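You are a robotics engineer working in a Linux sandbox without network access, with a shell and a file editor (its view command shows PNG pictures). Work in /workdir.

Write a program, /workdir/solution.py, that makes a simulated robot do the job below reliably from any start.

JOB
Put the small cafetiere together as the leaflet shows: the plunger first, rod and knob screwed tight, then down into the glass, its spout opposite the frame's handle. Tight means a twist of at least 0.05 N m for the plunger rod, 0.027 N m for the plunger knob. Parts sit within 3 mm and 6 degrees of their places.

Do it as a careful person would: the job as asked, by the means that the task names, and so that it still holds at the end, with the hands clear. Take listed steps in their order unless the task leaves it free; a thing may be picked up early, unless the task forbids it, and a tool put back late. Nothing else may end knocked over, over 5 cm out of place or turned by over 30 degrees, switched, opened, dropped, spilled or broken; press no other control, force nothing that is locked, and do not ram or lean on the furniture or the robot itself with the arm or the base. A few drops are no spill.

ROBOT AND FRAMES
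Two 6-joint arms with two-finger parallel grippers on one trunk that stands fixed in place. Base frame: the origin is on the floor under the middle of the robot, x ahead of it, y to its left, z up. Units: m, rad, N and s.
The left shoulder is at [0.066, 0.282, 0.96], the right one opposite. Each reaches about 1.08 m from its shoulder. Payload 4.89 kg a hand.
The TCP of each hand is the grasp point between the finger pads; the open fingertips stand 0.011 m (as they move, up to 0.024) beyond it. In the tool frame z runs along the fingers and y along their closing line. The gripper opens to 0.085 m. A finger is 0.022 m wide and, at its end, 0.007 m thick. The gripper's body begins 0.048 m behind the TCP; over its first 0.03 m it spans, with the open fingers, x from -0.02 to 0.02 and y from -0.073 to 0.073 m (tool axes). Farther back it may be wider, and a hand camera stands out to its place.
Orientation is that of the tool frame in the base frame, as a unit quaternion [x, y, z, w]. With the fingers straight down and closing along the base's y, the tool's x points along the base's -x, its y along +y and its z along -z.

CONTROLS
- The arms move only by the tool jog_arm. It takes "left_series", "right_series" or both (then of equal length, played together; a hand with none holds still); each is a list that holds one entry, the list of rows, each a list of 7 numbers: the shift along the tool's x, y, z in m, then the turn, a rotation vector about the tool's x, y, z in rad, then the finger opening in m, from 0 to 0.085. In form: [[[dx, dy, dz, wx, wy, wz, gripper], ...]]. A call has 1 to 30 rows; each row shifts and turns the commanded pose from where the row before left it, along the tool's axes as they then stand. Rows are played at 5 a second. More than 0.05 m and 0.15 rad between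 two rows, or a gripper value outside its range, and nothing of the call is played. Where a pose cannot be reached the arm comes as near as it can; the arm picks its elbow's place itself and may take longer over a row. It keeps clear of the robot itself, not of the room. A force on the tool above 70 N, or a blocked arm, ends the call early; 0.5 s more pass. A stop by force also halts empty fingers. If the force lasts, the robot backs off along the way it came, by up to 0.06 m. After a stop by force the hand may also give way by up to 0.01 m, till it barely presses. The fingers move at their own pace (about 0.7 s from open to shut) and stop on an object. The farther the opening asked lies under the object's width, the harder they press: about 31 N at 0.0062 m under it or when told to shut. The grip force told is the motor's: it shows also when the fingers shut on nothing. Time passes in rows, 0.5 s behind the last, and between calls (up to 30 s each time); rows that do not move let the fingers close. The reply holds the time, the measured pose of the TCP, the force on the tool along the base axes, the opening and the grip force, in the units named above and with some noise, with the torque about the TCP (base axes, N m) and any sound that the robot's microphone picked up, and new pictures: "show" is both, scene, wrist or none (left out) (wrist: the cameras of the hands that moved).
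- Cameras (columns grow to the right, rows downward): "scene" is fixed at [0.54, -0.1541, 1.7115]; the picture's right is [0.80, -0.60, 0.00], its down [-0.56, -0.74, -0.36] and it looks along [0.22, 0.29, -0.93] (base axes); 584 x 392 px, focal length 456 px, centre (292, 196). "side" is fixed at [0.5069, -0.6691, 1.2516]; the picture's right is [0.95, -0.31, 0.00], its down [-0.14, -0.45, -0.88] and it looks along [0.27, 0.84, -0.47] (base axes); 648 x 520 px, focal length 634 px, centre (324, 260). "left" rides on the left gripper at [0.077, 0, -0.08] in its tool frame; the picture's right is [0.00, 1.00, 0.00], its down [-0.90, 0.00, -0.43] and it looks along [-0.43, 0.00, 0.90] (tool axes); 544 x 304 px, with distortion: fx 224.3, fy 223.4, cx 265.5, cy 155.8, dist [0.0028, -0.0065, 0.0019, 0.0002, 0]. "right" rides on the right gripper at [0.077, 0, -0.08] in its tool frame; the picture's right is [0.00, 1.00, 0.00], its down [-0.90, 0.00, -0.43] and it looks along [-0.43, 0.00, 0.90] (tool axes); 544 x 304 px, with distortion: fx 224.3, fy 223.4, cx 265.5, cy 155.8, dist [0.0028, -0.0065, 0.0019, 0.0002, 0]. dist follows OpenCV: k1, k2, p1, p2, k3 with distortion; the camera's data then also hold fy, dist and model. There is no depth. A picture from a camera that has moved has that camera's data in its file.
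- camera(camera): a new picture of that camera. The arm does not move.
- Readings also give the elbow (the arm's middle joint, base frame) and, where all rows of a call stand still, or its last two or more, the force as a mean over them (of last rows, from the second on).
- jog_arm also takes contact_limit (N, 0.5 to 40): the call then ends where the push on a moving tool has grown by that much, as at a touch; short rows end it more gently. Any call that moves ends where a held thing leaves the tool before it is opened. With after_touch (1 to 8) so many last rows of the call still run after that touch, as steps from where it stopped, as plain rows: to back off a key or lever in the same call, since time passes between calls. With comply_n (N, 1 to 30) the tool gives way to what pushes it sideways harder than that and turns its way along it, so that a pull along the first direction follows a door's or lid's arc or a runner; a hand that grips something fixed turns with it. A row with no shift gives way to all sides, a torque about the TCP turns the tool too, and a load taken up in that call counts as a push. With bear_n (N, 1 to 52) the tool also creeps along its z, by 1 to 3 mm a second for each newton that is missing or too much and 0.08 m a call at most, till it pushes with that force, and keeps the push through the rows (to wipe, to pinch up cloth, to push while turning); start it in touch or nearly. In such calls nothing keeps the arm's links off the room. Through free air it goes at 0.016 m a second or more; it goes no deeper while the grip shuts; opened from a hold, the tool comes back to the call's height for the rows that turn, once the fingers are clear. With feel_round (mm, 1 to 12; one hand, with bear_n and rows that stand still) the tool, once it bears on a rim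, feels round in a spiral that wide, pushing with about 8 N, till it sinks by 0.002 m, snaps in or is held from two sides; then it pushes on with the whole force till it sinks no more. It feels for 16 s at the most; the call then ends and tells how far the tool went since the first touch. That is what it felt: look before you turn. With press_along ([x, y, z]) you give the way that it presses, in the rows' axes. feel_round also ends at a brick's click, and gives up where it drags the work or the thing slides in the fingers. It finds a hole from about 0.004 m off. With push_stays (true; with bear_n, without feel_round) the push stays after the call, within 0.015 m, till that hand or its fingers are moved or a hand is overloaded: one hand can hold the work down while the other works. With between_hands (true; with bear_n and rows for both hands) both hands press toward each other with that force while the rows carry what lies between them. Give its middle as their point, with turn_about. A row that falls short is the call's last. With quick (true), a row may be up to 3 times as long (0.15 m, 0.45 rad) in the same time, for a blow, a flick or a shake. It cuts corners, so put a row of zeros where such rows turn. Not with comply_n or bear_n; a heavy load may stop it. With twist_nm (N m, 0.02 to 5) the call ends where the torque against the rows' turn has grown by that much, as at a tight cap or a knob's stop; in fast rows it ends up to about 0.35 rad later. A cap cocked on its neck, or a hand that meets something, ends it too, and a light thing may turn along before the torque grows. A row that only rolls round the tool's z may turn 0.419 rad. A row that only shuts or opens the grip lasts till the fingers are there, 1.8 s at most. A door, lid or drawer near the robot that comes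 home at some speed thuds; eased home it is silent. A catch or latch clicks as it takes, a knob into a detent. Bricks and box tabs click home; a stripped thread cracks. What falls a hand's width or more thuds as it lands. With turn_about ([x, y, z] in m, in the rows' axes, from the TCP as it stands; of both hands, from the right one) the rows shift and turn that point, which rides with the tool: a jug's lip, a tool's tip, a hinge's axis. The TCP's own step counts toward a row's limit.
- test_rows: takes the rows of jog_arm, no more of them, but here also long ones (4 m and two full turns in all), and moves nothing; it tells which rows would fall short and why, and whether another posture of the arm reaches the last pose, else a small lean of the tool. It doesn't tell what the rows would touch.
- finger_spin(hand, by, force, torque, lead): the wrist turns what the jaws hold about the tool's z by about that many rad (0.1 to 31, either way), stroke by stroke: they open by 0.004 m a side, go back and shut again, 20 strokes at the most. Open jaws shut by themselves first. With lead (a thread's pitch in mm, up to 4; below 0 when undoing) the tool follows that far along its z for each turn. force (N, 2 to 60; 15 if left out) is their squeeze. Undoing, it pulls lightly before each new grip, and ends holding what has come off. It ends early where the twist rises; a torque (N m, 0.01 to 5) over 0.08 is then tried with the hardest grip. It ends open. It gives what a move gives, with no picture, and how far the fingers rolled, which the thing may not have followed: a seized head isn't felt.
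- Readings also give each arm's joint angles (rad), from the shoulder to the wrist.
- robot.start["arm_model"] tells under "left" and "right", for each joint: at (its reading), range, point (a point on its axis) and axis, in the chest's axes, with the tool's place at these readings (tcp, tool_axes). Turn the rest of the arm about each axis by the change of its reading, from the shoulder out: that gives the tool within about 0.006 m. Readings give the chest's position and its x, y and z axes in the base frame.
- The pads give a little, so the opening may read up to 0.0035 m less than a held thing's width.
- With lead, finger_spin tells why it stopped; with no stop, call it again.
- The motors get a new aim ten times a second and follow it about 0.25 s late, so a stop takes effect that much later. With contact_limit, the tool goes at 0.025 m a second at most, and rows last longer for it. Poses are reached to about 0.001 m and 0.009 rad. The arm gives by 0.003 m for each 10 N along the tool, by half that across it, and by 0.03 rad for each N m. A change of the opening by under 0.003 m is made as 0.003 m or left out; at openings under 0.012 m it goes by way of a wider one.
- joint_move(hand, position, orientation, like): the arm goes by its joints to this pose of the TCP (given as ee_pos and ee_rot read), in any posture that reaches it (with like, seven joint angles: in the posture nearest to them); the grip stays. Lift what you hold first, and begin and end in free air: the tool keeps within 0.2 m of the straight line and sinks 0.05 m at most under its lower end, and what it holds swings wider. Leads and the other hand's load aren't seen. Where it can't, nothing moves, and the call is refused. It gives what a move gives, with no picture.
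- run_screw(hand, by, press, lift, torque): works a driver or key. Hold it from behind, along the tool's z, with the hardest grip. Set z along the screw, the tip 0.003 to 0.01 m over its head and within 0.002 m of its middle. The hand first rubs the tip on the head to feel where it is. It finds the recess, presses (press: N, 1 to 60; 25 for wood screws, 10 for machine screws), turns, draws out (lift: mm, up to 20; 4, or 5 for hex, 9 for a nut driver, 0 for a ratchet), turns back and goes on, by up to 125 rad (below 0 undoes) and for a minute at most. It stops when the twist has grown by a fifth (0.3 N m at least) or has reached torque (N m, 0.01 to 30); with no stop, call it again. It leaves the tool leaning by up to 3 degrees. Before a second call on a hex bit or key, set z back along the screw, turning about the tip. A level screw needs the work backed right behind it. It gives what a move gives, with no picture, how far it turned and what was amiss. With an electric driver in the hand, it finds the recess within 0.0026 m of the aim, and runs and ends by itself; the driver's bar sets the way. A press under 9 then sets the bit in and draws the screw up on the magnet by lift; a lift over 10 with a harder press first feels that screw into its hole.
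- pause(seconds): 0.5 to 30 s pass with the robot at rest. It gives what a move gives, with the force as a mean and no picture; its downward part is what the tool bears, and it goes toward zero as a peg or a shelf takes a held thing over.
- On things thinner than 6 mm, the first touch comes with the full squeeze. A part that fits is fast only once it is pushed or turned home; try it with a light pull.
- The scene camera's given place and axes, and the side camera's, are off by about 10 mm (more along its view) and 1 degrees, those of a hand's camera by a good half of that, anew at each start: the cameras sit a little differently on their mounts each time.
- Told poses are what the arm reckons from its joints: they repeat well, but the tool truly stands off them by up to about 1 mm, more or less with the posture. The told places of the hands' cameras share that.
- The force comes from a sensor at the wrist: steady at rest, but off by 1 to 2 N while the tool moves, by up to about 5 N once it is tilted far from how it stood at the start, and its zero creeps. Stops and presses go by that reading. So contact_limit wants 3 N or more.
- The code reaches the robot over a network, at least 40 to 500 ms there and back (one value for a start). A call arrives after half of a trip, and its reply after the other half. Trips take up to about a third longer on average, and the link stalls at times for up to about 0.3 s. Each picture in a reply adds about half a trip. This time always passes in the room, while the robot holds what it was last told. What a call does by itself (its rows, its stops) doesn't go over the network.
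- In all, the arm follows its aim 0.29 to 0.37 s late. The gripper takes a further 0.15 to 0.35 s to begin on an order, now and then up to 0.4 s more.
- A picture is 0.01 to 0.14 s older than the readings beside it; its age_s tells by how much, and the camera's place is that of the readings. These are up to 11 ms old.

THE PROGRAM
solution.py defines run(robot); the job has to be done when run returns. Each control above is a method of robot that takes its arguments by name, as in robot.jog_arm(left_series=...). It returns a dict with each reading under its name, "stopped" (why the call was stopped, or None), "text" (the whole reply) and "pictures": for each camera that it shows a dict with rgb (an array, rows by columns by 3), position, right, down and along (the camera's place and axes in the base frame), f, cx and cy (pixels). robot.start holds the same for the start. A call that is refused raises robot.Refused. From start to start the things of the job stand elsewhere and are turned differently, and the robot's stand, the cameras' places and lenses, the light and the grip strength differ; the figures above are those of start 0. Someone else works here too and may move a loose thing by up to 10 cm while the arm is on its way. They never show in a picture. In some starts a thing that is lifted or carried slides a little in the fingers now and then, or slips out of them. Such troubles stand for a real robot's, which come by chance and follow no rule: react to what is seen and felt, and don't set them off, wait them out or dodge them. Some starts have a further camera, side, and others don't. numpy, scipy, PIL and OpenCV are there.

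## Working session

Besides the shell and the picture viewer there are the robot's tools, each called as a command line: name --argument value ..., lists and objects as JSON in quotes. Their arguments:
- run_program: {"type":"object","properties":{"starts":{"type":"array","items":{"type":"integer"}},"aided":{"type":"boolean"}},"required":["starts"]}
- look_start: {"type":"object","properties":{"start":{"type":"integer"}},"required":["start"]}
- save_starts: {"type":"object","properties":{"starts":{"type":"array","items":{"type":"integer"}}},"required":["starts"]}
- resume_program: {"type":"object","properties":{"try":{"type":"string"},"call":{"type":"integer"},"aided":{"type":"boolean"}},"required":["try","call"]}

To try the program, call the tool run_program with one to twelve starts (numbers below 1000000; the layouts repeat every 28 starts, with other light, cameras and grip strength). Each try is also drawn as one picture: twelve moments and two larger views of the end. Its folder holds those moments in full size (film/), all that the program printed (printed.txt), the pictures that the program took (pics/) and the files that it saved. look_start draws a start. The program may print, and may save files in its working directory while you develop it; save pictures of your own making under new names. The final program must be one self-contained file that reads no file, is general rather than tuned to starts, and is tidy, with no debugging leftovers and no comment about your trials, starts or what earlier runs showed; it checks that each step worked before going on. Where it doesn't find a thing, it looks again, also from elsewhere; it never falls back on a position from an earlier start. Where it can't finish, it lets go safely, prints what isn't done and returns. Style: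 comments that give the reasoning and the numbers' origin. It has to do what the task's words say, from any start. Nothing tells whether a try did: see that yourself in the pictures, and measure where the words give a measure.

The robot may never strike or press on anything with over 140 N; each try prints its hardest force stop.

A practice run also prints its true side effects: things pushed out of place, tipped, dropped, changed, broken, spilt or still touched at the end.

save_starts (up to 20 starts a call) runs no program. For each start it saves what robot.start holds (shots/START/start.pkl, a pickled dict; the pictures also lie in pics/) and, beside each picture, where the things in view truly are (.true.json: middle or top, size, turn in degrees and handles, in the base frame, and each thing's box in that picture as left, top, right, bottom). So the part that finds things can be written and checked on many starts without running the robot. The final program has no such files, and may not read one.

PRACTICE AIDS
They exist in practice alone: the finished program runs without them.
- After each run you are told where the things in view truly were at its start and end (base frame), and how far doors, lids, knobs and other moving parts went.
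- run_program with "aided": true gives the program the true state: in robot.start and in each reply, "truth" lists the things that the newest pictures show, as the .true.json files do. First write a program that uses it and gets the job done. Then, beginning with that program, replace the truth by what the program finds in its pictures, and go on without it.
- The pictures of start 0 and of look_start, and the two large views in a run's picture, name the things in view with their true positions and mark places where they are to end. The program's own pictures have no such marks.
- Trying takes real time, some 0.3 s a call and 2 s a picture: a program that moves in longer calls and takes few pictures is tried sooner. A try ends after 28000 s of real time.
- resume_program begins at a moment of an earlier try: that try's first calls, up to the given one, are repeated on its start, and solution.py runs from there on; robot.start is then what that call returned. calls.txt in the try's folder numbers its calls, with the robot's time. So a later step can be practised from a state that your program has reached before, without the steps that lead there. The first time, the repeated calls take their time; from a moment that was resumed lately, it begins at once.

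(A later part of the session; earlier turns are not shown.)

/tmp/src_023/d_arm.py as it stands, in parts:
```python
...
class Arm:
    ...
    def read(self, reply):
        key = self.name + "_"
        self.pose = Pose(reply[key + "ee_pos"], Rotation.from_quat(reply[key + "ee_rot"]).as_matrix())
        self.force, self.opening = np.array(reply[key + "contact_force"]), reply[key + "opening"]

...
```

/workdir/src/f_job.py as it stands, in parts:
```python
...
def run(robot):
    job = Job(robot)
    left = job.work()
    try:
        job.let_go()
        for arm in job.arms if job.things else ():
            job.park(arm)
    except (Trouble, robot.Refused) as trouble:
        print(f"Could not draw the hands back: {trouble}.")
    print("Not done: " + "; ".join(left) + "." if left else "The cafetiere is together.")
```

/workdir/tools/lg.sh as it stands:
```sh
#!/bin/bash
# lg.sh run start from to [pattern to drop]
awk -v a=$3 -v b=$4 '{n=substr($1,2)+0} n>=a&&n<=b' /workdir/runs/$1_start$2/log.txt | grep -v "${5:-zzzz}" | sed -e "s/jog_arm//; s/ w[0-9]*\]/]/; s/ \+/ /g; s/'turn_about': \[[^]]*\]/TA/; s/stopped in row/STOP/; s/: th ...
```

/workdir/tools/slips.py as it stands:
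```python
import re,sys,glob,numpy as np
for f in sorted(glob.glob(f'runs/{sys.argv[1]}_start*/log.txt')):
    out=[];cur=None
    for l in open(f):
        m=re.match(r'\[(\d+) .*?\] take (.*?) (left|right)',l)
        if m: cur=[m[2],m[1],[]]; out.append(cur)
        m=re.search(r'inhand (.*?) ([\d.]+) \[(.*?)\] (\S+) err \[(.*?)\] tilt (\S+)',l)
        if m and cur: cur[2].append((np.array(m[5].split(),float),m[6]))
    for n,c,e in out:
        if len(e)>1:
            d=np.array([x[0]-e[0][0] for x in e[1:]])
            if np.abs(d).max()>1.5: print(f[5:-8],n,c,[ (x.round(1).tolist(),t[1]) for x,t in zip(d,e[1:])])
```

View /workdir/runs/023_start160/film.png

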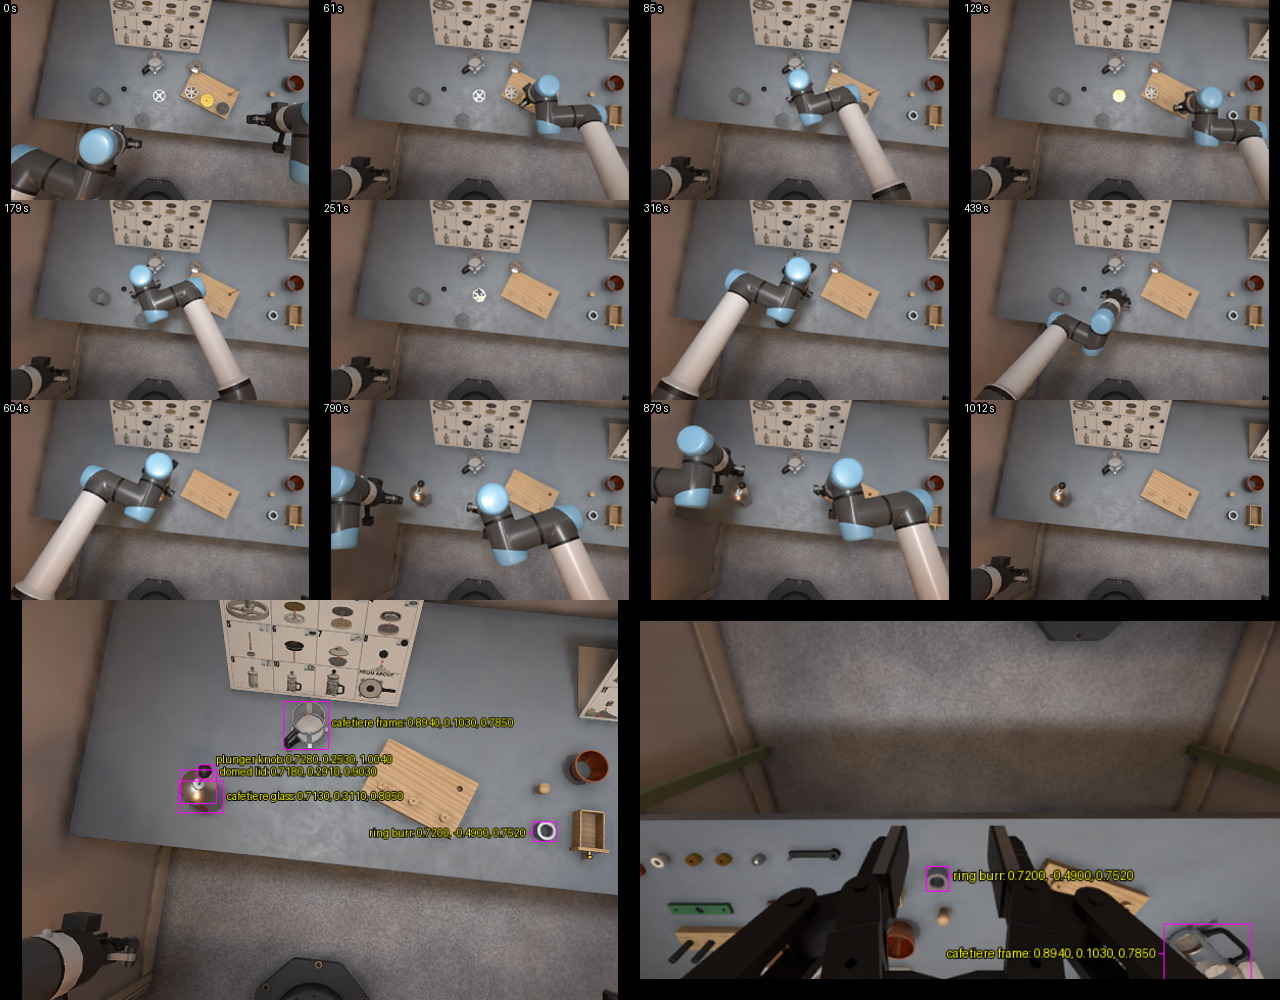

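```bash
cd /workdir; for s in 152 153 154 155 156 157 158 159 160 161 162 163; do echo "== $s"; grep -A22 "take cafetiere glass" runs/023_start$s/log.txt | grep -v "look\|neigh" | sed -e "s/jog_arm//; s/ w[0-9]*\]/]/; s/ \+/ /g; s/{'show': 'wrist'}/PIC/; s/ q7 [-0-9.]*//; s/{} //; s/cafetiere //g; s/plunger //g" | awk '/take/{print; n=0} /held err/{f=1} f&&/^\[/{ if(n<5 && $0 !~ /held err/) print; n++} /take/{f=0}' | cut -c1-150 | head -7; done
```

```text
== 152
[345 t814] take glass left pitch 0.95 [120. 45.]
[354 t833] inhand glass 0.65 [-0.1 1.3 2.8] -0.006 err [-0.6 -0.9 0.2] tilt 0 op 0.0676
[355 t835] l n4 p[0.7386, 0.3104, 0.8649] F[3.2, 1.3, -6.1] Tz0.36 op0.0676 
[356 t839] l n16 p[0.7103, 0.1047, 0.9811] F[4.3, 1.6, -4.8] Tz0.2 op0.0676 
[357 t840] PIC l n1 p[0.7104, 0.1048, 0.9812] F[4.7, 1.3, -4.6] Tz0.25 op0.0676 
== 153
[333 t791] take glass left pitch 0.8 [ 45. 330.]
[343 t812] inhand glass 0.38 [0.6 1.4 0.5] -0.014 err [ 0.2 -0.8 0.1] tilt 0 op 0.0676
[344 t814] l n4 p[0.7978, 0.172, 0.8658] F[-1.3, 1.3, -3.6] Tz-0.31 op0.0676 
[345 t819] l n18 p[0.8011, 0.5147, 0.9812] F[-1.7, -0.8, -4.9] Tz0.13 op0.0676 
[346 t820] PIC l n1 p[0.8012, 0.5145, 0.9812] F[-1.8, -0.7, -5.1] Tz0.13 op0.0676 
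[361 t856] take glass left pitch 0.95 [ 45. 345.]
[361 t856] take glass left pitch 0.95 [ 45. 345.]
== 154
[330 t670] take glass left pitch 0.95 [225. 0.]
[340 t690] inhand glass 0.63 [0.1 0.3 0.4] -0.008 err [-0.6 -1.2 0.4] tilt 0 op 0.0675
[341 t692] l n4 p[0.742, 0.4145, 0.865] F[-1.5, 0.2, -6.9] Tz0.15 op0.0675 
[342 t698] l n24 p[0.8072, 0.3736, 0.9814] F[-1.0, -2.0, -4.4] Tz0.21 op0.0671 
[343 t698] PIC l n1 p[0.8072, 0.3737, 0.9813] F[-1.2, -2.0, -4.6] Tz0.21 op0.0671 
== 155
[354 t760] take glass right pitch 1.15 [75. 30.]
[366 t785] inhand glass 0.53 [ 0.1 -1.5 0.6] 0.014 err [-0.7 1.1 0.8] tilt 0 op 0.0677
[367 t787] r n4 p[0.6769, 0.3226, 0.8643] F[-2.8, -4.8, -3.3] Tz-0.1 op0.0677 
[368 t790] r n13 p[0.7629, 0.2467, 0.9809] F[-1.5, -5.5, -2.6] Tz0.66 op0.0677 
[369 t791] PIC r n1 p[0.7631, 0.2467, 0.981] F[-1.8, -5.3, -2.3] Tz0.62 op0.0677 
== 156
[355 t737] take glass left pitch 0.95 [0. 0.]
[365 t756] inhand glass 0.71 [0.5 0.3 3.8] 0.008 err [-0.8 -0.1 -0.5] tilt 0 op 0.0675
[366 t757] l n4 p[0.8014, 0.2968, 0.8653] F[-0.8, -0.2, -1.1] Tz-0.06 op0.0675 
[367 t760] l n7 p[0.7885, 0.2268, 0.98] F[-1.3, 0.0, -1.0] Tz-0.07 op0.0675 
[368 t760] PIC l n1 p[0.7888, 0.227, 0.9803] F[-1.7, 0.2, -1.2] Tz-0.09 op0.0675 
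== 157
[425 t987] take glass left pitch 0.8 [105. 15.]
[434 t1006] inhand glass 0.63 [0.6 0.6 3.1] -0.012 err [-0.6 -0.1 -0. ] tilt 0 op 0.0676
[435 t1008] l n4 p[0.7949, 0.2475, 0.8655] F[-1.0, -1.4, -2.8] Tz-0.08 op0.0676 
[436 t1012] l n19 p[0.8329, -0.0027, 0.982] F[1.1, 0.8, -1.4] Tz-0.05 op0.0676 
[437 t1013] PIC l n1 p[0.8328, -0.0026, 0.982] F[0.6, 0.6, -1.8] Tz-0.05 op0.0676 
== 158
[368 t972] take glass left pitch 0.95 [45. 15.]
[378 t998] inhand glass 0.56 [0.5 0.7 3.8] 0.008 err [-0.4 -1.4 0.1] tilt 0 op 0.0675
[379 t1000] l n4 p[0.6602, 0.4338, 0.8653] F[0.9, 1.5, -2.6] Tz-0.11 op0.0675 
[380 t1004] l n15 p[0.721, 0.024, 0.9798] F[0.3, 2.0, -1.7] Tz-0.25 op0.0675 
[381 t1005] PIC l n1 p[0.721, 0.0244, 0.9799] F[0.5, 1.9, -2.0] Tz-0.24 op0.0675 
== 159
[347 t851] take glass left pitch 0.8 [345. 30.]
[356 t874] inhand glass 0.37 [-0.5 -0.5 0.4] 0.0 err [-0.1 -0. 0.3] tilt 0 op 0.0679
[357 t877] l n4 p[0.8443, 0.277, 0.866] F[0.5, -1.9, -2.4] Tz0.2 op0.0679 
[358 t880] l n12 p[0.7773, 0.1054, 0.9816] F[-0.4, -1.8, -1.7] Tz0.16 op0.0679 
[359 t881] PIC l n1 p[0.7774, 0.1057, 0.9817] F[-0.2, -1.8, -1.6] Tz0.16 op0.0679 
== 160
[331 t739] take glass left pitch 0.95 [330. 30.]
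[341 t760] inhand glass 0.59 [0.4 0. 3.6] -0.002 err [ 0. 0. -0.1] tilt 0 op 0.0671
[342 t762] l n4 p[0.7086, 0.3129, 0.8651] F[1.8, -0.2, 1.0] Tz-0.1 op0.0684 
[343 t765] l n16 p[0.7128, 0.2673, 0.9804] F[1.7, -0.3, -0.7] Tz-0.02 op0.0601 stopped in row 6 (left hand): the held thing left the tool; the command
[343 t765] TROUBLE the left hand did not get where it was sent (stopped in row 6 (left hand): the held thing left the tool; the commanded pose is now 
== 161
[321 t706] take glass left pitch 0.8 [315. 60.]
[330 t724] inhand glass 0.32 [ 0.9 -0.4 0.1] -0.021 err [-1.8 0.2 0.1] tilt 0 op 0.0677
[331 t726] l n4 p[0.9323, 0.2622, 0.8658] F[1.1, 2.4, 0.5] Tz-0.25 op0.0677 
[332 t730] l n19 p[0.7708, -0.0531, 0.9801] F[0.3, 1.5, -2.0] Tz-0.03 op0.0677 
[333 t731] PIC l n1 p[0.771, -0.0529, 0.9801] F[0.5, 1.7, -2.1] Tz-0.02 op0.0677 
== 162
[401 t892] take glass left pitch 0.8 [225. 285.]
[411 t914] inhand glass 0.62 [ 0.8 -0.1 3.2] -0.019 err [-0.8 0.1 0.5] tilt 0 op 0.0671
[412 t915] l n4 p[0.6795, 0.1805, 0.8662] F[1.8, 0.0, -6.1] Tz-0.17 op0.0671 
[413 t919] l n14 p[0.9697, 0.3146, 0.9819] F[0.6, 0.6, -4.7] Tz-0.15 op0.0671 
[414 t920] PIC l n1 p[0.9696, 0.3145, 0.9822] F[0.7, 0.6, -4.6] Tz-0.16 op0.0671 
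== 163
[367 t772] take glass left pitch 0.95 [285. 30.]
[377 t795] inhand glass 0.69 [0.5 0.3 3.9] -0.009 err [-0.9 -0.6 0.3] tilt 0 op 0.0676
[378 t796] l n4 p[0.9428, 0.2753, 0.8656] F[0.3, -0.1, -2.0] Tz0.0 op0.0676 
[379 t799] l n21 p[0.915, 0.2636, 0.9808] F[1.6, -0.2, 1.0] Tz-0.12 op0.0556 stopped in row 7 (left hand): the held thing left the tool; the commanded
[379 t799] TROUBLE the left hand did not get where it was sent (stopped in row 7 (left hand): the held thing left the tool; the commanded pose is now 
```

```bash
cd /workdir; cat src/e_plan.py; cat dev/log.py
```

```text
# ---------------------------------------------------------------- grips and ways

class Grip:
    """How a part is taken (mm). low: the fingers' lowest corner over its foot. width: what the
    opening then reads. wide: the opening on the way there. pitches: the leans of the hand that
    may be used, best first. deep: how far up the pads it lies, where not at their very end."""

    def __init__(self, low, width, wide, pitches, deep=0):
        self.low, self.width, self.wide, self.deep = np.array([low, width, wide, deep]) / 1000
        self.pitches = pitches
        self.shut = max(self.width - 0.007, 0.0) if self.width > 0.03 else 0.0   # 6.2 mm under: full force

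    def hold(self, thing, pitch):
        axis = UP @ tool_axes(0, pitch)
        # A pitched pad is lowest at one corner, so the part goes near that corner.
        corner = 0.0 if self.deep else 0.011 * np.sign(pitch)
        touch = np.array([np.clip(0.03 * pitch, -0.007, 0.007) * (not self.deep), 0, fingertip(self.width) - self.deep])
        # The fingertips stay just over what the part lies on, also on its downhill side.
        ground = (BOARD + 0.001 if thing.bottom > BOARD - 0.004 else TABLE + 0.0006) + 0.012 * thing.lean
        low = max(self.low, ground - thing.foot[2]) + (touch[0] - corner) * axis[0]
        return Hold(thing, touch - low * axis, axis, min(thing.shape.height - self.low, 0.03))


LEANS = (0, -0.3, 0.3, -0.55, 0.55, -0.75, 0.75, -0.95, 0.9)     # a pitched hand reaches farther
DISC = Grip(-4, 58.8, 69, (0, -0.2, 0.2, -0.4, 0.4, 0.6))
GRIPS = {
    FINE: DISC, COARSE: DISC, SPIRAL: DISC,
    ROD: Grip(102, 6, 30, (0, 0.18, -0.18, 0.35, -0.35, 0.55)),
    # With a pitch of 0.55 the rod passes the palm, and the lid can be led all the way down.
    STRAINER: Grip(17.5, 18.7, 40, (0.55, 0.7, *LEANS[:4], *LEANS[-2:])),
    DOME: Grip(15.5, 22.3, 42, (0.55, 0.7, *LEANS[:4], *LEANS[-2:])),
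    KNOB: Grip(3, 24, 42, LEANS),
    # From above the pads would meet the lid; from the side they take the glass under it and over the frame.
    GLASS: Grip(103, 67, 85, (0.95, -0.95, 0.8, -0.8, 1.15), deep=13),
    FRAME: Grip(76, 75, 85, LEANS),
}
# Grips on the standing plunger. The rod's thin shaft slips in the pads at 0.05 N m, its socket holds 0.08.
SOCKET = Grip(23, 12.7, 28, (0.68, 0.6))
BY_SHAFT = Grip(120, 6, 30, LEANS)
BY_KNOB = Grip(161, 24, 42, LEANS)
HEADINGS = np.radians(np.arange(0, 360, 15))


class Planner:
    """Chooses hands, grips and ways that are within reach and clear of everything."""

    def __init__(self, arms, bench):
        self.arms, self.bench = arms, bench
        self.tried = []                    # the grips (part, arm, heading) of this step; a retry prefers others

    def room(self, arm, pose, opening, ignore=(), load=None):
        """The least clearance of hand, arm and load at this pose; below zero where out of reach."""
        reached, _, _, links = arm.posture(pose)
        other = next(a for a in self.arms if a is not arm)     # it waits at its rest; two wrists need 0.2 between them
        if not reached or min(apart(link, other.rest.tcp) for link in links) < 0.2:
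            return -1.0
        hand = gripper_points(round(opening, 3))
        # The hand's body and its camera are known only to about 6 mm; the arm's links are 0.12 thick.
        points = pose.world(hand) - UP * 0.006 * (hand[:, 2:] < -0.04)
        if load:
            points = np.vstack([points, pose.world(load.skin())])
        return min(self.bench.clearance(points, ignore).min(), self.bench.clearance(links - 0.04 * UP).min() - 0.06)

    def above(self, pose, height, load=None):
        """The pose, raised until hand and load are over this height."""
        points = np.vstack([gripper_points(0.03), *([load.skin()] if load else [])])
        return pose.shifted(UP * max(height - pose.world(points)[:, 2].min(), 0))

    def aloft(self, pose, load=None):
        """The pose, raised over every part, so that it is safe even if one has been moved."""
        tops = [t.top for name, t in self.bench.things.items() if not load or name != load.thing.name]
        return self.above(pose, max(tops) + 0.015, load)

    def costs(self, arm, hold, grip, place, ignore, swing=0.0, load=None):
        """For each heading, how awkward it is to have the part at this place (inf: impossible).
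        swing is how far the hand must be able to turn clockwise from there."""
        costs = np.full(len(HEADINGS), np.inf)
        for i, heading in enumerate(HEADINGS):
            pose = hold.pose(place.foot, heading, place.axis)
            if arm.reaches(self.aloft(pose, load).shifted(0.005 * UP)):
                room = self.room(arm, pose, grip.wide, ignore)
                if room > 0.004:
                    costs[i] = 0.03 / min(room, 0.03) + 0.1 * abs(arm.posture(pose)[2])
        turns = int(np.ceil(swing / HEADINGS[1]))
        return np.max([np.roll(costs, k) for k in range(turns + 1)], axis=0)

    def transfer(self, thing, grip, target, onto=None, swing=0.0):
        """The best arm, hold and two headings to take the thing and bring it to the target.
        If the target has a bearing, the thing is turned as near to it as the arm allows. None if there are none."""
        best, least = None, np.inf
        for arm, (rank, pitch) in itertools.product(self.arms, enumerate(grip.pitches)):
            if 0.5 * rank + 2 > least:
                continue
            hold = grip.hold(thing, pitch)
            take = self.costs(arm, hold, grip, thing, [thing.name], swing if target is thing else 0, hold)
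            put = take if target is thing else self.costs(arm, hold, grip, target, [thing.name, onto], swing, hold)
            change = HEADINGS - HEADINGS[:, None]
            if target is not thing and target.bearing is not None:
                miss = np.maximum(np.abs(wrap(thing.bearing + change - target.bearing)) - HEADINGS[1] / 2, 0)
                extra = 6 * (miss > 0) + 12 * miss
                put = np.max([put, np.roll(put, 1), np.roll(put, -1)], axis=0)     # room to trim the heading
                if apart(thing.foot, target.foot) < 0.01:          # turned on the spot, through all the headings between
                    for (i, j), angle in np.ndenumerate(wrap(change)):
                        between = np.linspace(0, angle, len(HEADINGS)) / HEADINGS[1]
                        extra[i, j] += take[(i + between.round().astype(int)) % len(HEADINGS)].max()
            else:
                extra = 0.1 * np.abs(wrap(change))
            if thing.bearing is not None:      # no finger is to come within 30 degrees of the handle, better none of the spout
                take = np.where(np.abs(np.sin(HEADINGS - thing.bearing)) > 0.87, take + (np.inf if thing.handled else 12), take)
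            for name, used, heading in self.tried:
                take = take + (name == thing.name and used is arm) * (np.abs(wrap(HEADINGS - heading)) < 0.5)
            total = take[:, None] + put + extra + 0.5 * rank + 0.5 * apart(arm.told.tcp, thing.foot)
            for i, j in zip(*np.unravel_index(np.argsort(total, axis=None)[:40], total.shape)):
                ends = hold.pose(thing.foot, HEADINGS[i], thing.axis), hold.pose(target.foot, HEADINGS[j], target.axis)
                if total[i, j] < least and self.way(arm, *ends, hold) and self.way(arm, arm.told, ends[0]):
                    best, least = (arm, hold, HEADINGS[i], HEADINGS[j]), total[i, j]
        return best

    def way(self, arm, start, goal, load=None):
        """Poses that lead the hand straight up, across over all the parts, and down to the goal; None if none do."""
        first, last = self.aloft(start, load), self.aloft(goal, load)
        while not arm.reaches(first) and first.tcp[2] > start.tcp[2]:
            first = first.shifted(-0.005 * UP)
        ignore = [load.thing.name] if load else []
        for back in (0, 0.1, 0.2):         # nearer to the robot there is room to turn the hand
            drawn = [p.shifted(back * unit(level(arm.base - p.tcp, 0)) + 0.01 * UP) for p in (first, last) if back]
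            way = [first, *drawn, last]
            if all(self.room(arm, pose, max(arm.gap, 0.04), ignore, load) > 0.004
                   for a, b in zip(way, way[1:]) for pose in arm.line(a, b)):
                return [*way, goal]
        return None

    def route(self, arm, goal):
        """The way from where the hand is, less the poses that would not move it."""
        if not (way := self.way(arm, arm.told, goal, arm.hold)):
            raise Trouble(f"the {arm.name} hand has no clear way")
        return [pose for pose, before in zip(way, [arm.told, *way])
                if np.linalg.norm(pose.tcp - before.tcp) + np.abs(pose.tool - before.tool).sum() > 1e-3]

    def viewpoint(self, arm, pose, thing):
        """The pose near this one, and as high, from which the camera sees most of the thing."""
        view = arm.preview()
        seen = thing.moved(view.tcp + view.tool @ ((thing.foot - pose.tcp) @ pose.tool), view.tool @ (thing.axis @ pose.tool))
        ahead = unit(np.cross(pose.tool[:, 1], UP))
        shifts = [a * ahead + b * np.cross(UP, ahead) for a in np.arange(-0.21, 0.061, 0.03) for b in (0, -0.05, 0.05, -0.1, 0.1)]
        shares = np.array([view.share(seen, view.tool @ (shift @ pose.tool)) for shift in shifts])
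        merits = shares + 0.5 * (shares > 0.4) - 3 * np.linalg.norm(shifts, axis=1)
        ignore = [arm.hold.thing.name] if arm.hold else []
        for i in np.argsort(merits)[::-1]:
            spot = pose.shifted(shifts[i])
            passes = spot, self.aloft(spot, arm.hold), pose.shifted(shifts[i] / 2)
            if all(self.room(arm, p, arm.gap, ignore, arm.hold) > 0.012 for p in passes) and self.way(arm, arm.told, spot, arm.hold):
                return spot
        return pose

    def free_spots(self, thing):
        """Up to 20 places for the thing, ever farther apart, with room all round and within reach; the best first."""
        spots = GRID[::4, ::4].reshape(-1, 3) + UP * TABLE
        spots = np.vstack([level(thing.foot, TABLE), spots[(spots[:, 0] < 0.95) & (np.abs(spots[:, 1]) < 0.5)]])
        size = 0.085 if thing.name == FRAME else max(thing.shape.radius, 0.03)
        near, far = np.sort([np.hypot(*(spots - arm.base).T[:2]) for arm in self.arms], axis=0)
        low, high = (self.bench.clearance(spots + UP * z, [thing.name]) for z in (0.001, 0.07))
        inside = spots[:, 0] - self.bench.front
        # An upright hand reaches 0.87 from its shoulder's axis at the knob's height, a pitched one 0.97.
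        merit = np.minimum(low - size, 0.04) + 0.5 * np.minimum(high, 0.13) + 0.5 * np.minimum(inside, 0.1) - (near > 0.86)
        if thing.name == CROSS:                # both hands work on it, and leaving it where it is saves a move
            merit -= 0.5 * np.maximum(far - 0.86, 0) + (far > 0.96)
            merit[0] += 0.025 * (thing.foot[2] < TABLE + 0.001)
        else:
            merit -= 0.5 * np.linalg.norm(spots - spots[0], axis=1)
        merit[np.minimum(low, inside - 0.005) < size + 0.018] = -np.inf
        best = []
        while len(best) < 20 and np.isfinite(merit.max()):
            best.append(spots[merit.argmax()])
            merit[np.linalg.norm(spots - best[-1], axis=1) < 0.03 + 0.004 * len(best)] = -np.inf
        return best

# ---- development only: log every call, keep every reply with pictures
import pickle, time, sys, traceback
class Spy:
    def __init__(s, robot):
        s.r = robot; s.start = robot.start; s.Refused = robot.Refused; s.n = 0; s.f = open('log.txt', 'w'); s.t = 0; s.T0 = time.time(); s.truth = {}
        s.keep(robot.start)
    def keep(s, r):
        s.t = r.get('time', s.t)
        for t in r.get('truth') or []: s.truth[t['name']] = t
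        if r.get('pictures'):
            d = dict(r); d['pictures'] = {k: v for k, v in r['pictures'].items() if k in ('left', 'right')}
            pickle.dump(d, open(f'v{s.n:03d}.pkl', 'wb'))
    def note(s, *a):
        print(f'[{s.n} t{s.t:.0f} w{time.time()-s.T0:.0f}]', *a, file=s.f, flush=True)
    def __getattr__(s, name):
        def call(**k):
            s.n += 1
            r = getattr(s.r, name)(**k); s.keep(r)
            hs = [h for h in ('left', 'right') if h + '_series' in k]
            opts = {a: b for a, b in k.items() if 'series' not in a}
            s.note('   ', name, opts, *[f"{h[0]} n{len(k.get(h+'_series',[[]])[0])} p{r[h+'_ee_pos']} F{r[h+'_contact_force']} Tz{r[h+'_wrist_torque'][2]} op{r[h+'_opening']} q7 {r[h+'_joint angles'][6]}" for h in hs], (r.get('stopped') or '')[:260], {a: b for a, b in r.items() if 'sound' in a} or '')
            return r
        return call
def _err(self, t):
    T = self.robot.truth.get(t.name)
    if not T: return None
    c = np.array(T['centre'][:2], float)
    if t.name == FRAME: c -= 0.023 * np.array([np.cos(np.radians(T['yaw'])), np.sin(np.radians(T['yaw']))])
    return (np.r_[t.foot[:2] - c, t.foot[2] - T['foot_top_z'][0]] * 1e3).round(1)
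Job.err = _err
def _note(self, *a):
    self.robot.note(*a)
    if a[0] == 'TROUBLE':
        self.troubles = getattr(self, 'troubles', 0) + 1
        if self.troubles > 7: raise KeyError('too many troubles')
Job.note = _note
def _extra(self, text):
    if not hasattr(self, 'rng'): self.rng = np.random.default_rng(int(self.robot.start['pictures']['left']['rgb'].sum()))
    return EXTRA and (text == 'end' or text.startswith('set the glass') or self.rng.random() < 0.2)
EXTRA = False
Job.extra = _extra
def _inhand(self, arm):
    v = View(arm.picture, arm); t = arm.hold.part(arm.pose); x, y, z = v.tool.T; touch = v.tcp + z * (fingertip(v.opening) - 0.005); o = np.zeros(3)
    fr = np.array([np.r_[0.003 * x, o], np.r_[0.003 * z, o], np.r_[0.0003 * y, o], 0.08 * np.r_[np.cross(y, t.foot - touch), y], 0.01 * np.r_[np.cross(x, t.foot - touch), x]])
    g = fit(t, [v], fr)
    self.note('   inhand', t.name, round(g.support, 2), ((g.foot - t.foot) * 1e3).round(1), round(np.cross(t.axis, g.axis) @ y, 3), 'err', self.err(t), 'tilt', self.robot.truth.get(t.name, {}).get('tilt'), 'op', arm.opening)
Job.inhand = _inhand
def _held(self, arm):
    arm.view(); self.note('held err', self.err(arm.hold.part(arm.pose))); self.inhand(arm)
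Job.held = _held
def _bearings(self):
    T = self.robot.truth
    self.note('   bearings', *[f"{n[10:]} {np.degrees(self.things[n].bearing) % 360:.1f} true {(T.get(n, {}).get('yaw', np.nan) + 180 * (n == GLASS)) % 360} {self.err(self.things[n])}" for n in (GLASS, FRAME)])
Job.bearings = _bearings
_read = Arm.read
def _rd(self, reply):
    _read(self, reply)
    if hasattr(self, 'told') and not reply.get('stopped'):
        a = rotvec(self.told.tool.T @ self.pose.tool); d = self.pose.tcp - self.told.tcp
        if np.linalg.norm(a) > 0.012 or np.hypot(*d[:2]) > 0.003: self.robot.note('      drift', (d * 1e3).round(1), a.round(3))
Arm.read = _rd
_run = run
def run(robot):
    spy = Spy(robot)
    try: _run(spy)
    except Exception:
        spy.note(traceback.format_exc()); print('CRASH', traceback.format_exc().splitlines()[-1])
```

```bash
cd /workdir; cat > dev/z1.py <<'E'
import re,glob,sys,pickle
for f in sorted(glob.glob('runs/0[12]*_start*/log.txt')):
    if f[5:8]<'018': continue
    L=open(f).read().splitlines()
    for i,l in enumerate(L):
        if 'take cafetiere glass' in l:
            seq=[]; 
            rows=[x for x in L[i:i+45]]
            k=[j for j,x in enumerate(rows) if 'held err' in x]
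            if not k: continue
            k=k[0]
            calls=[(j,x) for j,x in enumerate(rows) if 'jog_arm' in x]
            pre=[x for j,x in calls if j<k][-3:]; post=[x for j,x in calls if j>k][:3]
            def g(x):
                m=re.search(r'p\[.*?, .*?, (.*?)\] F\[.*?, .*?, (.*?)\] Tz\S+ op(\S+)',x); return float(m[1]),float(m[2]),float(m[3])*1e3
            a=[g(x) for x in pre+post]
            z=a[0][1]
            print(f[5:-8], l.split('glass')[1][:22], 'z0 %.1f'%z, ' '.join('%.1f'%(v[1]-z) for v in a[1:]), '| op', ' '.join('%.1f'%v[2] for v in a[1:]), 'LEFT' if any('left the tool' in x for x in post) else '')
E
python dev/z1.py
```

```text
018_start28  left pitch 0.95 [ 15. z0 2.4 0.1 -0.1 -3.3 -4.8 -4.1 | op 67.6 67.6 67.6 67.6 67.6 
018_start29  left pitch 0.95 [ 75. z0 -0.3 0.0 -0.1 -3.6 -4.1 -3.9 | op 67.6 67.6 67.6 67.6 67.6 
018_start29  left pitch 0.95 [ 15. z0 -0.5 -0.3 0.1 -3.6 -3.0 -3.2 | op 67.6 67.6 67.6 67.6 67.6 
018_start37  left pitch 0.95 [15.  z0 -0.6 0.2 0.0 -3.4 -3.5 -3.8 | op 67.7 67.7 67.7 67.7 67.7 
018_start37  left pitch 0.95 [15.  z0 -0.9 -0.1 -0.1 -3.5 -4.0 -3.9 | op 67.7 67.7 67.7 67.7 67.7 
018_start41  left pitch 0.95 [240. z0 -0.3 2.7 2.8 -3.5 -1.8 -1.4 | op 67.3 67.3 67.3 67.3 67.3 
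018_start41  left pitch 0.95 [ 0.  z0 2.9 -0.1 0.2 -3.3 -3.1 -2.7 | op 67.3 67.3 67.3 67.3 67.3 
018_start45  left pitch 0.95 [105. z0 -0.7 -0.2 -0.3 -5.1 -2.8 -2.4 | op 67.5 67.5 67.5 67.5 67.5 
018_start49  left pitch 0.95 [ 75. z0 1.0 0.0 -0.2 -3.8 -4.0 -4.0 | op 67.3 67.3 67.3 67.3 67.3 
018_start49  right pitch 0.95 [330 z0 0.4 0.2 0.3 -3.4 -7.3 -7.8 | op 67.3 67.3 67.3 67.3 67.3 
018_start49  right pitch 0.95 [15. z0 -2.7 0.2 0.4 -3.9 -5.1 -5.2 | op 67.7 67.7 67.7 67.7 67.7 
019_start58  left pitch 0.95 [345. z0 2.8 0.6 0.4 -3.0 -2.9 -2.8 | op 67.6 67.6 67.6 67.6 67.6 
019_start59  left pitch 0.95 [315. z0 1.7 0.3 0.1 -3.6 -5.3 -5.7 | op 67.5 67.5 67.5 67.5 67.5 
019_start63  left pitch 0.95 [75.  z0 0.4 -0.1 -0.1 -3.3 -5.3 -5.4 | op 68.0 68.0 68.0 68.0 68.0 
019_start63  right pitch 0.95 [75. z0 -2.3 0.3 0.5 -3.1 -3.0 -2.8 | op 67.7 67.7 67.7 67.7 67.7 
019_start63  left pitch 0.95 [270. z0 -0.6 0.3 -0.2 -3.8 -3.7 -3.9 | op 67.7 67.7 67.7 67.7 67.7 
019_start63  left pitch 0.95 [345. z0 -2.6 0.2 0.3 -3.1 -3.2 -2.8 | op 67.7 67.7 67.7 67.7 67.7 
019_start64  left pitch 0.95 [285. z0 0.0 2.7 3.0 -3.0 -2.8 -3.1 | op 67.1 67.1 67.1 67.1 67.1 
019_start66  left pitch 0.95 [ 0.  z0 -0.2 0.5 0.4 -3.0 -2.6 -2.5 | op 67.7 67.7 67.7 67.7 67.7 
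019_start67  left pitch 0.95 [ 15. z0 -1.1 0.0 -0.2 -4.2 -4.2 -4.3 | op 68.0 68.0 68.0 68.0 68.0 
019_start68  left pitch 0.95 [120. z0 1.4 -0.3 0.2 -3.2 -2.4 -2.3 | op 67.7 67.7 67.7 67.7 67.7 
019_start71  right pitch 1.15 [90. z0 0.1 0.1 0.0 -3.7 -3.1 -3.5 | op 67.5 67.5 67.5 67.5 67.5 
019_start71  right pitch 1.15 [90. z0 -0.1 -0.1 0.2 -3.5 -3.3 -3.1 | op 67.5 67.5 67.5 67.5 67.5 
019_start71  right pitch 1.15 [90. z0 -0.7 0.6 0.4 -2.8 -2.6 -2.6 | op 67.5 67.5 67.5 67.5 67.5 
019_start72  right pitch 0.95 [75. z0 -3.3 0.3 0.0 -3.7 -3.0 -3.0 | op 67.3 67.3 67.3 67.3 67.3 
019_start75  left pitch 0.95 [345. z0 -1.4 0.0 0.3 -3.4 -3.1 -3.2 | op 67.6 67.6 67.6 67.6 67.6 
019_start78  left pitch 0.95 [225. z0 -0.5 0.1 -0.2 -3.8 -1.8 -1.4 | op 67.2 67.2 67.2 67.2 67.2 
019_start79  left pitch 0.95 [285. z0 0.5 0.2 0.3 -2.8 -6.0 -5.6 | op 67.5 67.5 67.5 67.5 67.5 
019_start79  left pitch 0.95 [30.  z0 -2.3 0.1 0.2 -3.2 -3.0 -2.7 | op 67.5 67.5 67.5 67.5 67.5 
020_start104  right pitch 0.95 [ 0. z0 1.6 -0.2 -0.4 -3.6 -0.3 -1.9 | op 67.6 67.6 67.6 60.1 60.1 LEFT
020_start104  left pitch 0.95 [330. z0 1.6 -0.2 -0.4 -3.6 -0.3 -1.9 | op 67.6 67.6 67.6 60.1 60.1 LEFT
020_start104  left pitch 0.95 [210. z0 -0.1 0.5 0.6 -3.0 -2.8 -2.9 | op 67.6 67.6 67.6 67.3 67.3 
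020_start104  left pitch 0.95 [ 30. z0 -0.5 0.0 0.1 -3.2 -1.4 -1.1 | op 67.3 67.3 67.3 67.3 67.3 
020_start105  left pitch 0.95 [15.  z0 -1.3 0.1 0.0 -3.2 -2.0 -1.9 | op 67.2 67.2 67.2 67.2 67.2 
020_start105  left pitch 0.95 [315. z0 -1.7 2.7 2.9 -3.5 -2.8 -3.2 | op 67.2 67.2 67.2 67.2 67.2 
020_start109  left pitch 0.95 [105. z0 2.5 -0.3 -0.4 -3.8 -7.1 -7.0 | op 67.2 67.2 67.2 67.2 67.2 
020_start110  left pitch 0.95 [90.  z0 1.1 -0.3 -0.3 -4.2 -5.0 -5.3 | op 67.7 67.7 67.7 67.7 67.7 
020_start110  left pitch 0.95 [30.  z0 -0.8 0.5 0.6 -3.6 -3.2 -2.8 | op 67.7 67.7 67.7 67.7 67.7 
020_start110  left pitch 0.95 [285. z0 -1.1 -0.3 -0.3 -3.6 -2.6 -2.3 | op 67.7 67.7 67.7 67.7 67.7 
020_start110  left pitch 0.95 [15.  z0 -1.6 0.3 -0.1 -3.2 -2.9 -2.8 | op 67.7 67.7 67.7 67.7 67.7 
020_start110  left pitch 0.95 [285. z0 -1.4 -0.2 -0.3 -2.7 -2.6 -2.5 | op 67.7 67.7 67.7 67.7 67.7 
020_start110  left pitch 1.15 [15.  z0 -1.6 -0.2 0.0 -3.4 -3.7 -3.0 | op 67.7 67.7 67.7 67.7 67.7 
020_start110  left pitch 0.95 [285. z0 -1.2 0.3 0.0 -3.5 -2.6 -2.3 | op 67.7 67.7 67.7 67.7 67.7 
020_start110  left pitch 0.95 [60.  z0 -0.2 -0.2 0.2 -3.2 -3.9 -3.6 | op 67.7 67.7 67.7 67.7 67.7 
020_start110  left pitch 0.95 [60.  z0 -0.3 0.1 0.0 -2.6 -4.0 -2.8 | op 67.7 67.7 67.7 67.7 67.7 
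020_start85  left pitch 0.95 [ 60. z0 -1.1 3.2 3.2 -3.0 -0.2 0.1 | op 67.2 67.2 67.2 67.2 67.2 
020_start85  left pitch 0.95 [ 30. z0 -0.8 0.0 0.1 -3.3 -1.5 -2.0 | op 67.2 67.2 67.2 67.2 67.2 
020_start86  left pitch 0.95 [330. z0 0.0 0.0 0.1 -3.9 -3.2 -3.1 | op 67.5 67.5 67.5 67.5 67.5 
020_start89  left pitch 0.95 [ 90. z0 0.7 -0.3 -0.5 -3.4 -2.6 -2.9 | op 67.2 67.2 67.2 67.2 67.2 
020_start97  left pitch 0.95 [ 45. z0 -0.7 2.7 2.6 -3.7 -4.4 -4.3 | op 67.1 67.1 67.1 67.1 67.1 
020_start97  left pitch 0.95 [75.  z0 0.0 0.1 0.2 -3.8 -5.0 -4.5 | op 67.1 67.1 67.1 67.1 67.1 
022_start140  left pitch 0.95 [  0. z0 -1.2 0.3 -0.1 -3.4 -1.7 -1.6 | op 67.5 67.5 67.5 67.5 67.5 
022_start141  left pitch 0.8 [ 60.  z0 -0.1 0.0 -0.3 -3.9 -3.0 -3.2 | op 67.7 67.7 67.7 67.7 67.7 
022_start142  left pitch -0.8 [270. z0 1.8 -0.1 -0.2 -3.7 -2.8 -2.8 | op 68.0 68.0 68.0 68.0 68.0 
022_start142  left pitch -0.8 [270. z0 1.7 0.2 0.0 -3.3 -3.8 -3.4 | op 67.6 67.6 67.6 67.6 67.6 
022_start143  left pitch -0.95 [195 z0 -1.6 0.3 -0.2 -3.9 0.2 -0.1 | op 67.6 67.6 67.6 67.6 67.6 
022_start144  left pitch 0.95 [ 75. z0 -0.8 -0.1 0.0 -4.0 -1.5 -1.3 | op 68.0 68.0 68.0 68.0 68.0 
022_start145  left pitch 0.8 [ 90.  z0 1.7 2.5 2.4 -3.4 -2.8 -3.4 | op 67.7 67.7 67.7 67.7 67.7 
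022_start146  left pitch -0.95 [ 15 z0 -0.4 0.1 0.1 -3.1 -0.8 -0.9 | op 68.0 68.0 68.0 68.0 68.0 
022_start147  left pitch 0.8 [ 90.  z0 -1.7 0.5 0.1 -3.0 0.2 0.4 | op 68.1 68.1 68.1 68.1 68.1 
022_start148  left pitch 0.95 [285. z0 -2.2 0.0 -0.1 -3.6 -3.4 -3.0 | op 67.2 67.2 67.2 67.2 67.2 
022_start149  left pitch 0.95 [60.  z0 -0.7 0.1 0.0 -3.0 -2.9 -2.8 | op 67.7 67.7 67.7 67.7 67.7 
022_start150  left pitch 0.95 [ 0.  z0 -0.5 0.3 0.1 -3.4 -2.0 -1.9 | op 67.6 67.6 67.6 67.6 67.6 
022_start151  left pitch 0.95 [ 15. z0 -1.1 0.1 0.1 -3.3 -2.8 -2.6 | op 68.0 68.0 68.0 68.0 68.0 
023_start152  left pitch 0.95 [120. z0 -2.2 0.0 -0.3 -3.9 -2.6 -2.4 | op 67.6 67.6 67.6 67.6 67.6 
023_start153  left pitch 0.8 [ 45.  z0 0.2 0.0 0.1 -3.8 -5.1 -5.3 | op 67.6 67.6 67.6 67.6 67.6 
023_start153  left pitch 0.95 [ 45. z0 -0.8 0.9 0.6 -3.0 -3.6 -3.7 | op 67.3 67.3 67.3 67.3 67.3 
023_start154  left pitch 0.95 [225. z0 -2.3 0.0 -0.1 -4.6 -2.1 -2.3 | op 67.5 67.5 67.5 67.1 67.1 
023_start155  right pitch 1.15 [75. z0 0.4 2.2 2.4 -3.7 -3.0 -2.7 | op 67.7 67.7 67.7 67.7 67.7 
023_start156  left pitch 0.95 [0. 0 z0 2.8 0.2 -0.1 -3.9 -3.8 -4.0 | op 67.5 67.5 67.5 67.5 67.5 
023_start157  left pitch 0.8 [105.  z0 0.7 0.1 -0.4 -3.5 -2.1 -2.5 | op 67.6 67.6 67.6 67.6 67.6 
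023_start158  left pitch 0.95 [45.  z0 1.1 -0.4 -0.1 -3.7 -2.8 -3.1 | op 67.5 67.5 67.5 67.5 67.5 
023_start159  left pitch 0.8 [345.  z0 2.1 -0.3 -0.6 -4.5 -3.8 -3.7 | op 67.9 67.9 67.9 67.9 67.9 
023_start160  left pitch 0.95 [330. z0 1.5 -0.5 -0.6 -0.5 -2.2 -1.8 | op 67.1 67.1 68.4 60.1 60.1 LEFT
023_start161  left pitch 0.8 [315.  z0 3.7 -0.3 -0.1 -3.2 -5.7 -5.8 | op 67.7 67.7 67.7 67.7 67.7 
023_start162  left pitch 0.8 [225.  z0 -2.5 -0.2 -0.1 -3.6 -2.2 -2.1 | op 67.1 67.1 67.1 67.1 67.1 
023_start163  left pitch 0.95 [285. z0 1.6 0.6 0.7 -3.6 -0.6 -2.4 | op 67.6 67.6 67.6 55.6 60.4 LEFT
```

```bash
cd /workdir; grep -n "left the tool" runs/0[12]*/log.txt | grep -v TROUBLE | sed -e "s/jog_arm//; s/ w[0-9]*\]/]/; s/ \+/ /g; s/runs.//; s/.log.txt//; s/ q7 [-0-9.]*//; s/{} //; s/: the held.*//" | cut -c1-170; echo; python tools/slips.py 023 | tail -20; n=$(grep -m1 "left the tool" runs/020_start104/log.txt | sed 's/^\[\([0-9]*\).*/\1/'); W=170 tools/lg.sh 020 104 $((n-3)) $((n+8))
```

```text
018_start46:168:[100 t181] r n11 p[0.761, -0.1671, 1.0132] F[0.1, 0.7, 1.0] Tz-0.05 op0.0 stopped in row 5 (right hand)
019_start71:358:[225 t495] r n4 p[0.6879, -0.0684, 0.8018] F[-2.1, 0.6, -0.8] Tz-0.13 op0.0 stopped in row 4 (right hand)
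020_start101:342:[213 t466] r n17 p[0.7129, -0.2913, 0.9714] F[-1.1, 0.6, -0.4] Tz-0.03 op0.0 stopped in row 7 (right hand)
020_start104:621:[396 t908] l n16 p[0.7098, 0.313, 0.9802] F[-0.8, 1.4, 1.3] Tz-0.07 op0.0601 stopped in row 4 (left hand)
020_start86:183:[112 t202] r n13 p[0.8167, -0.1993, 1.0425] F[0.4, -0.4, -1.3] Tz0.01 op0.0 stopped in row 5 (right hand)
020_start89:43:[26 t85] l n4 p[0.8568, 0.1017, 0.7932] F[-0.2, -0.1, -0.3] Tz0.0 op0.0 stopped in row 4 (left hand)
020_start89:338:[216 t499] r n14 p[0.9601, 0.0109, 0.9634] F[0.0, 0.4, -1.0] Tz-0.01 op0.0 stopped in row 4 (right hand)
020_start89:365:[234 t548] r n12 p[0.8773, 0.0124, 0.9735] F[0.3, 1.2, -0.4] Tz-0.05 op0.0 stopped in row 7 (right hand)
021_start115:46:[32 t67] r n3 p[0.9, -0.1279, 0.8711] F[-2.6, 1.1, 0.7] Tz-0.12 op0.0 stopped in row 3 (right hand)
021_start115:47:[32 t67] trouble domed lid the right hand did not get where it was sent (stopped in row 3 (right hand)
022_start145:152:[88 t218] l n4 p[0.7617, 0.0056, 0.8035] F[-0.8, 0.1, -0.3] Tz-0.04 op0.0511 stopped in row 4 (left hand)
022_start145:375:[236 t573] r n15 p[0.8665, -0.1692, 0.9733] F[-0.1, 0.0, -0.5] Tz0.0 op0.0 stopped in row 4 (right hand)
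023_start157:445:[288 t673] r n18 p[0.7158, -0.3433, 0.9709] F[-0.3, 0.1, 0.2] Tz-0.03 op0.0 stopped in row 5 (right hand)
023_start160:539:[343 t765] l n16 p[0.7128, 0.2673, 0.9804] F[1.7, -0.3, -0.7] Tz-0.02 op0.0601 stopped in row 6 (left hand)
023_start163:133:[80 t154] r n9 p[0.7438, -0.082, 0.9334] F[-0.3, -0.1, -0.2] Tz0.01 op0.0516 stopped in row 5 (right hand)
023_start163:578:[379 t799] l n21 p[0.915, 0.2636, 0.9808] F[1.6, -0.2, 1.0] Tz-0.12 op0.0556 stopped in row 7 (left hand)

023_start154 cafetiere glass 330 [([2.3, 0.5, 3.5], '0'), ([2.1, 1.2, 4.2], '0')]
023_start155 cafetiere glass 354 [([1.7, -1.0, 0.5], '1'), ([0.9, -1.4, 0.4], '1')]
023_start157 plunger rod 90 [([-0.2, -1.8, 0.2], '0'), ([0.9, -1.8, 0.1], '0')]
023_start160 domed lid 200 [([3.2, -0.9, -17.2], '1'), ([3.4, -0.9, -17.3], '0')]
023_start160 plunger knob 230 [([-1.6, 0.8, -2.1], '1'), ([-1.6, 0.7, -1.8], '1')]
023_start161 lid strainer 161 [([0.8, 0.4, -4.9], '0'), ([0.8, 0.5, -4.7], '0')]
023_start161 cafetiere glass 321 [([2.0, -0.6, 0.1], '0'), ([1.6, -0.7, 0.0], '0')]
023_start163 plunger knob 246 [([0.0, 0.6, -2.3], '1'), ([0.0, 0.6, -2.4], '1')]
[393 t904] l n1 p[0.71, 0.3135, 0.8447] F[-0.8, 1.6, 1.4] Tz-0.09 op0.0676 
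[394 t904] PIC l n1 p[0.71, 0.3135, 0.8447] F[-0.8, 1.5, 1.2] Tz-0.09 op0.0676 
[394 t904] held err [ 0.2 -0.4 -0.7]
[394 t904] inhand glass 0.66 [-0.4 0.6 4.1] -0.006 err [ 0.2 -0.4 -0.7] tilt 0 op 0.0676
[395 t906] l n4 p[0.7095, 0.3133, 0.8654] F[-0.8, 1.0, -2.0] Tz-0.05 op0.0676 
[396 t908] l n16 p[0.7098, 0.313, 0.9802] F[-0.8, 1.4, 1.3] Tz-0.07 op0.0601 STOP 4 (left hand): the held thing left the tool; the commanded pose is now the measured one 
[396 t908] TROUBLE the left hand did not get where it was sent (STOP 4 (left hand): the held thing left the tool; the commanded pose is now the measured one)
[397 t910] l n10 p[0.4299, 0.33, 1.0801] F[0.7, -1.3, -0.3] Tz0.02 op0.0601 
[398 t914] PIC l n14 p[0.6997, 0.35, 0.9986] F[0.6, -1.4, 0.0] Tz0.02 op0.0849 r n14 p[0.7001, -0.0202, 0.9992] F[0.4, -0.1, -0.8] Tz-0.03 op0.0853 q7 0.384 
[399 t916] PIC l n8 p[0.6998, 0.1497, 0.9996] F[1.0, -0.8, 0.0] Tz0.01 op0.0601 r n8 p[0.7003, -0.2508, 0.9996] F[-0.1, 1.0, 0.3] Tz-0.03 op0.0605 q7 0.051 
[400 t919] PIC l n7 p[0.8495, 0.15, 0.9983] F[0.4, -1.3, 0.2] Tz0.01 op0.0201 r n7 p[0.8501, -0.2501, 0.9994] F[1.0, 0.2, 0.4] Tz-0.01 op0.0205 q7 0.045 
[401 t922] PIC l n8 p[0.8496, 0.3494, 0.9984] F[0.9, -1.1, -0.1] Tz0.0 op0.04 r n8 p[0.8098, -0.0203, 0.9996] F[0.0, 0.1, 0.6] Tz-0.02 op0.0403 q7 0.332 
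[401 t922] survey [] cafetiereg[0.2 0.3 0. ]0.39 cafetieref[-1.4 -0.5 0. ]0.33
[401 t922] bearings glass 203.6 true 203.0 [0.2 0.3 0. ] frame 141.6 true 141.0 [-1. -0.8 0. ]
[401 t922] STEP set the glass into the frame, spout opposite the handle
[402 t929] r n15 p[0.43, -0.4599, 1.0797] F[1.3, 0.7, 0.1] Tz-0.02 op0.0403 
[403 t934] l n22 p[0.8604, 0.1327, 0.963] F[0.6, -0.9, 0.1] Tz0.02 op0.04 
[404 t935] PIC l n1 p[0.8604, 0.1328, 0.963] F[0.4, -0.8, 0.0] Tz0.01 op0.04 
```

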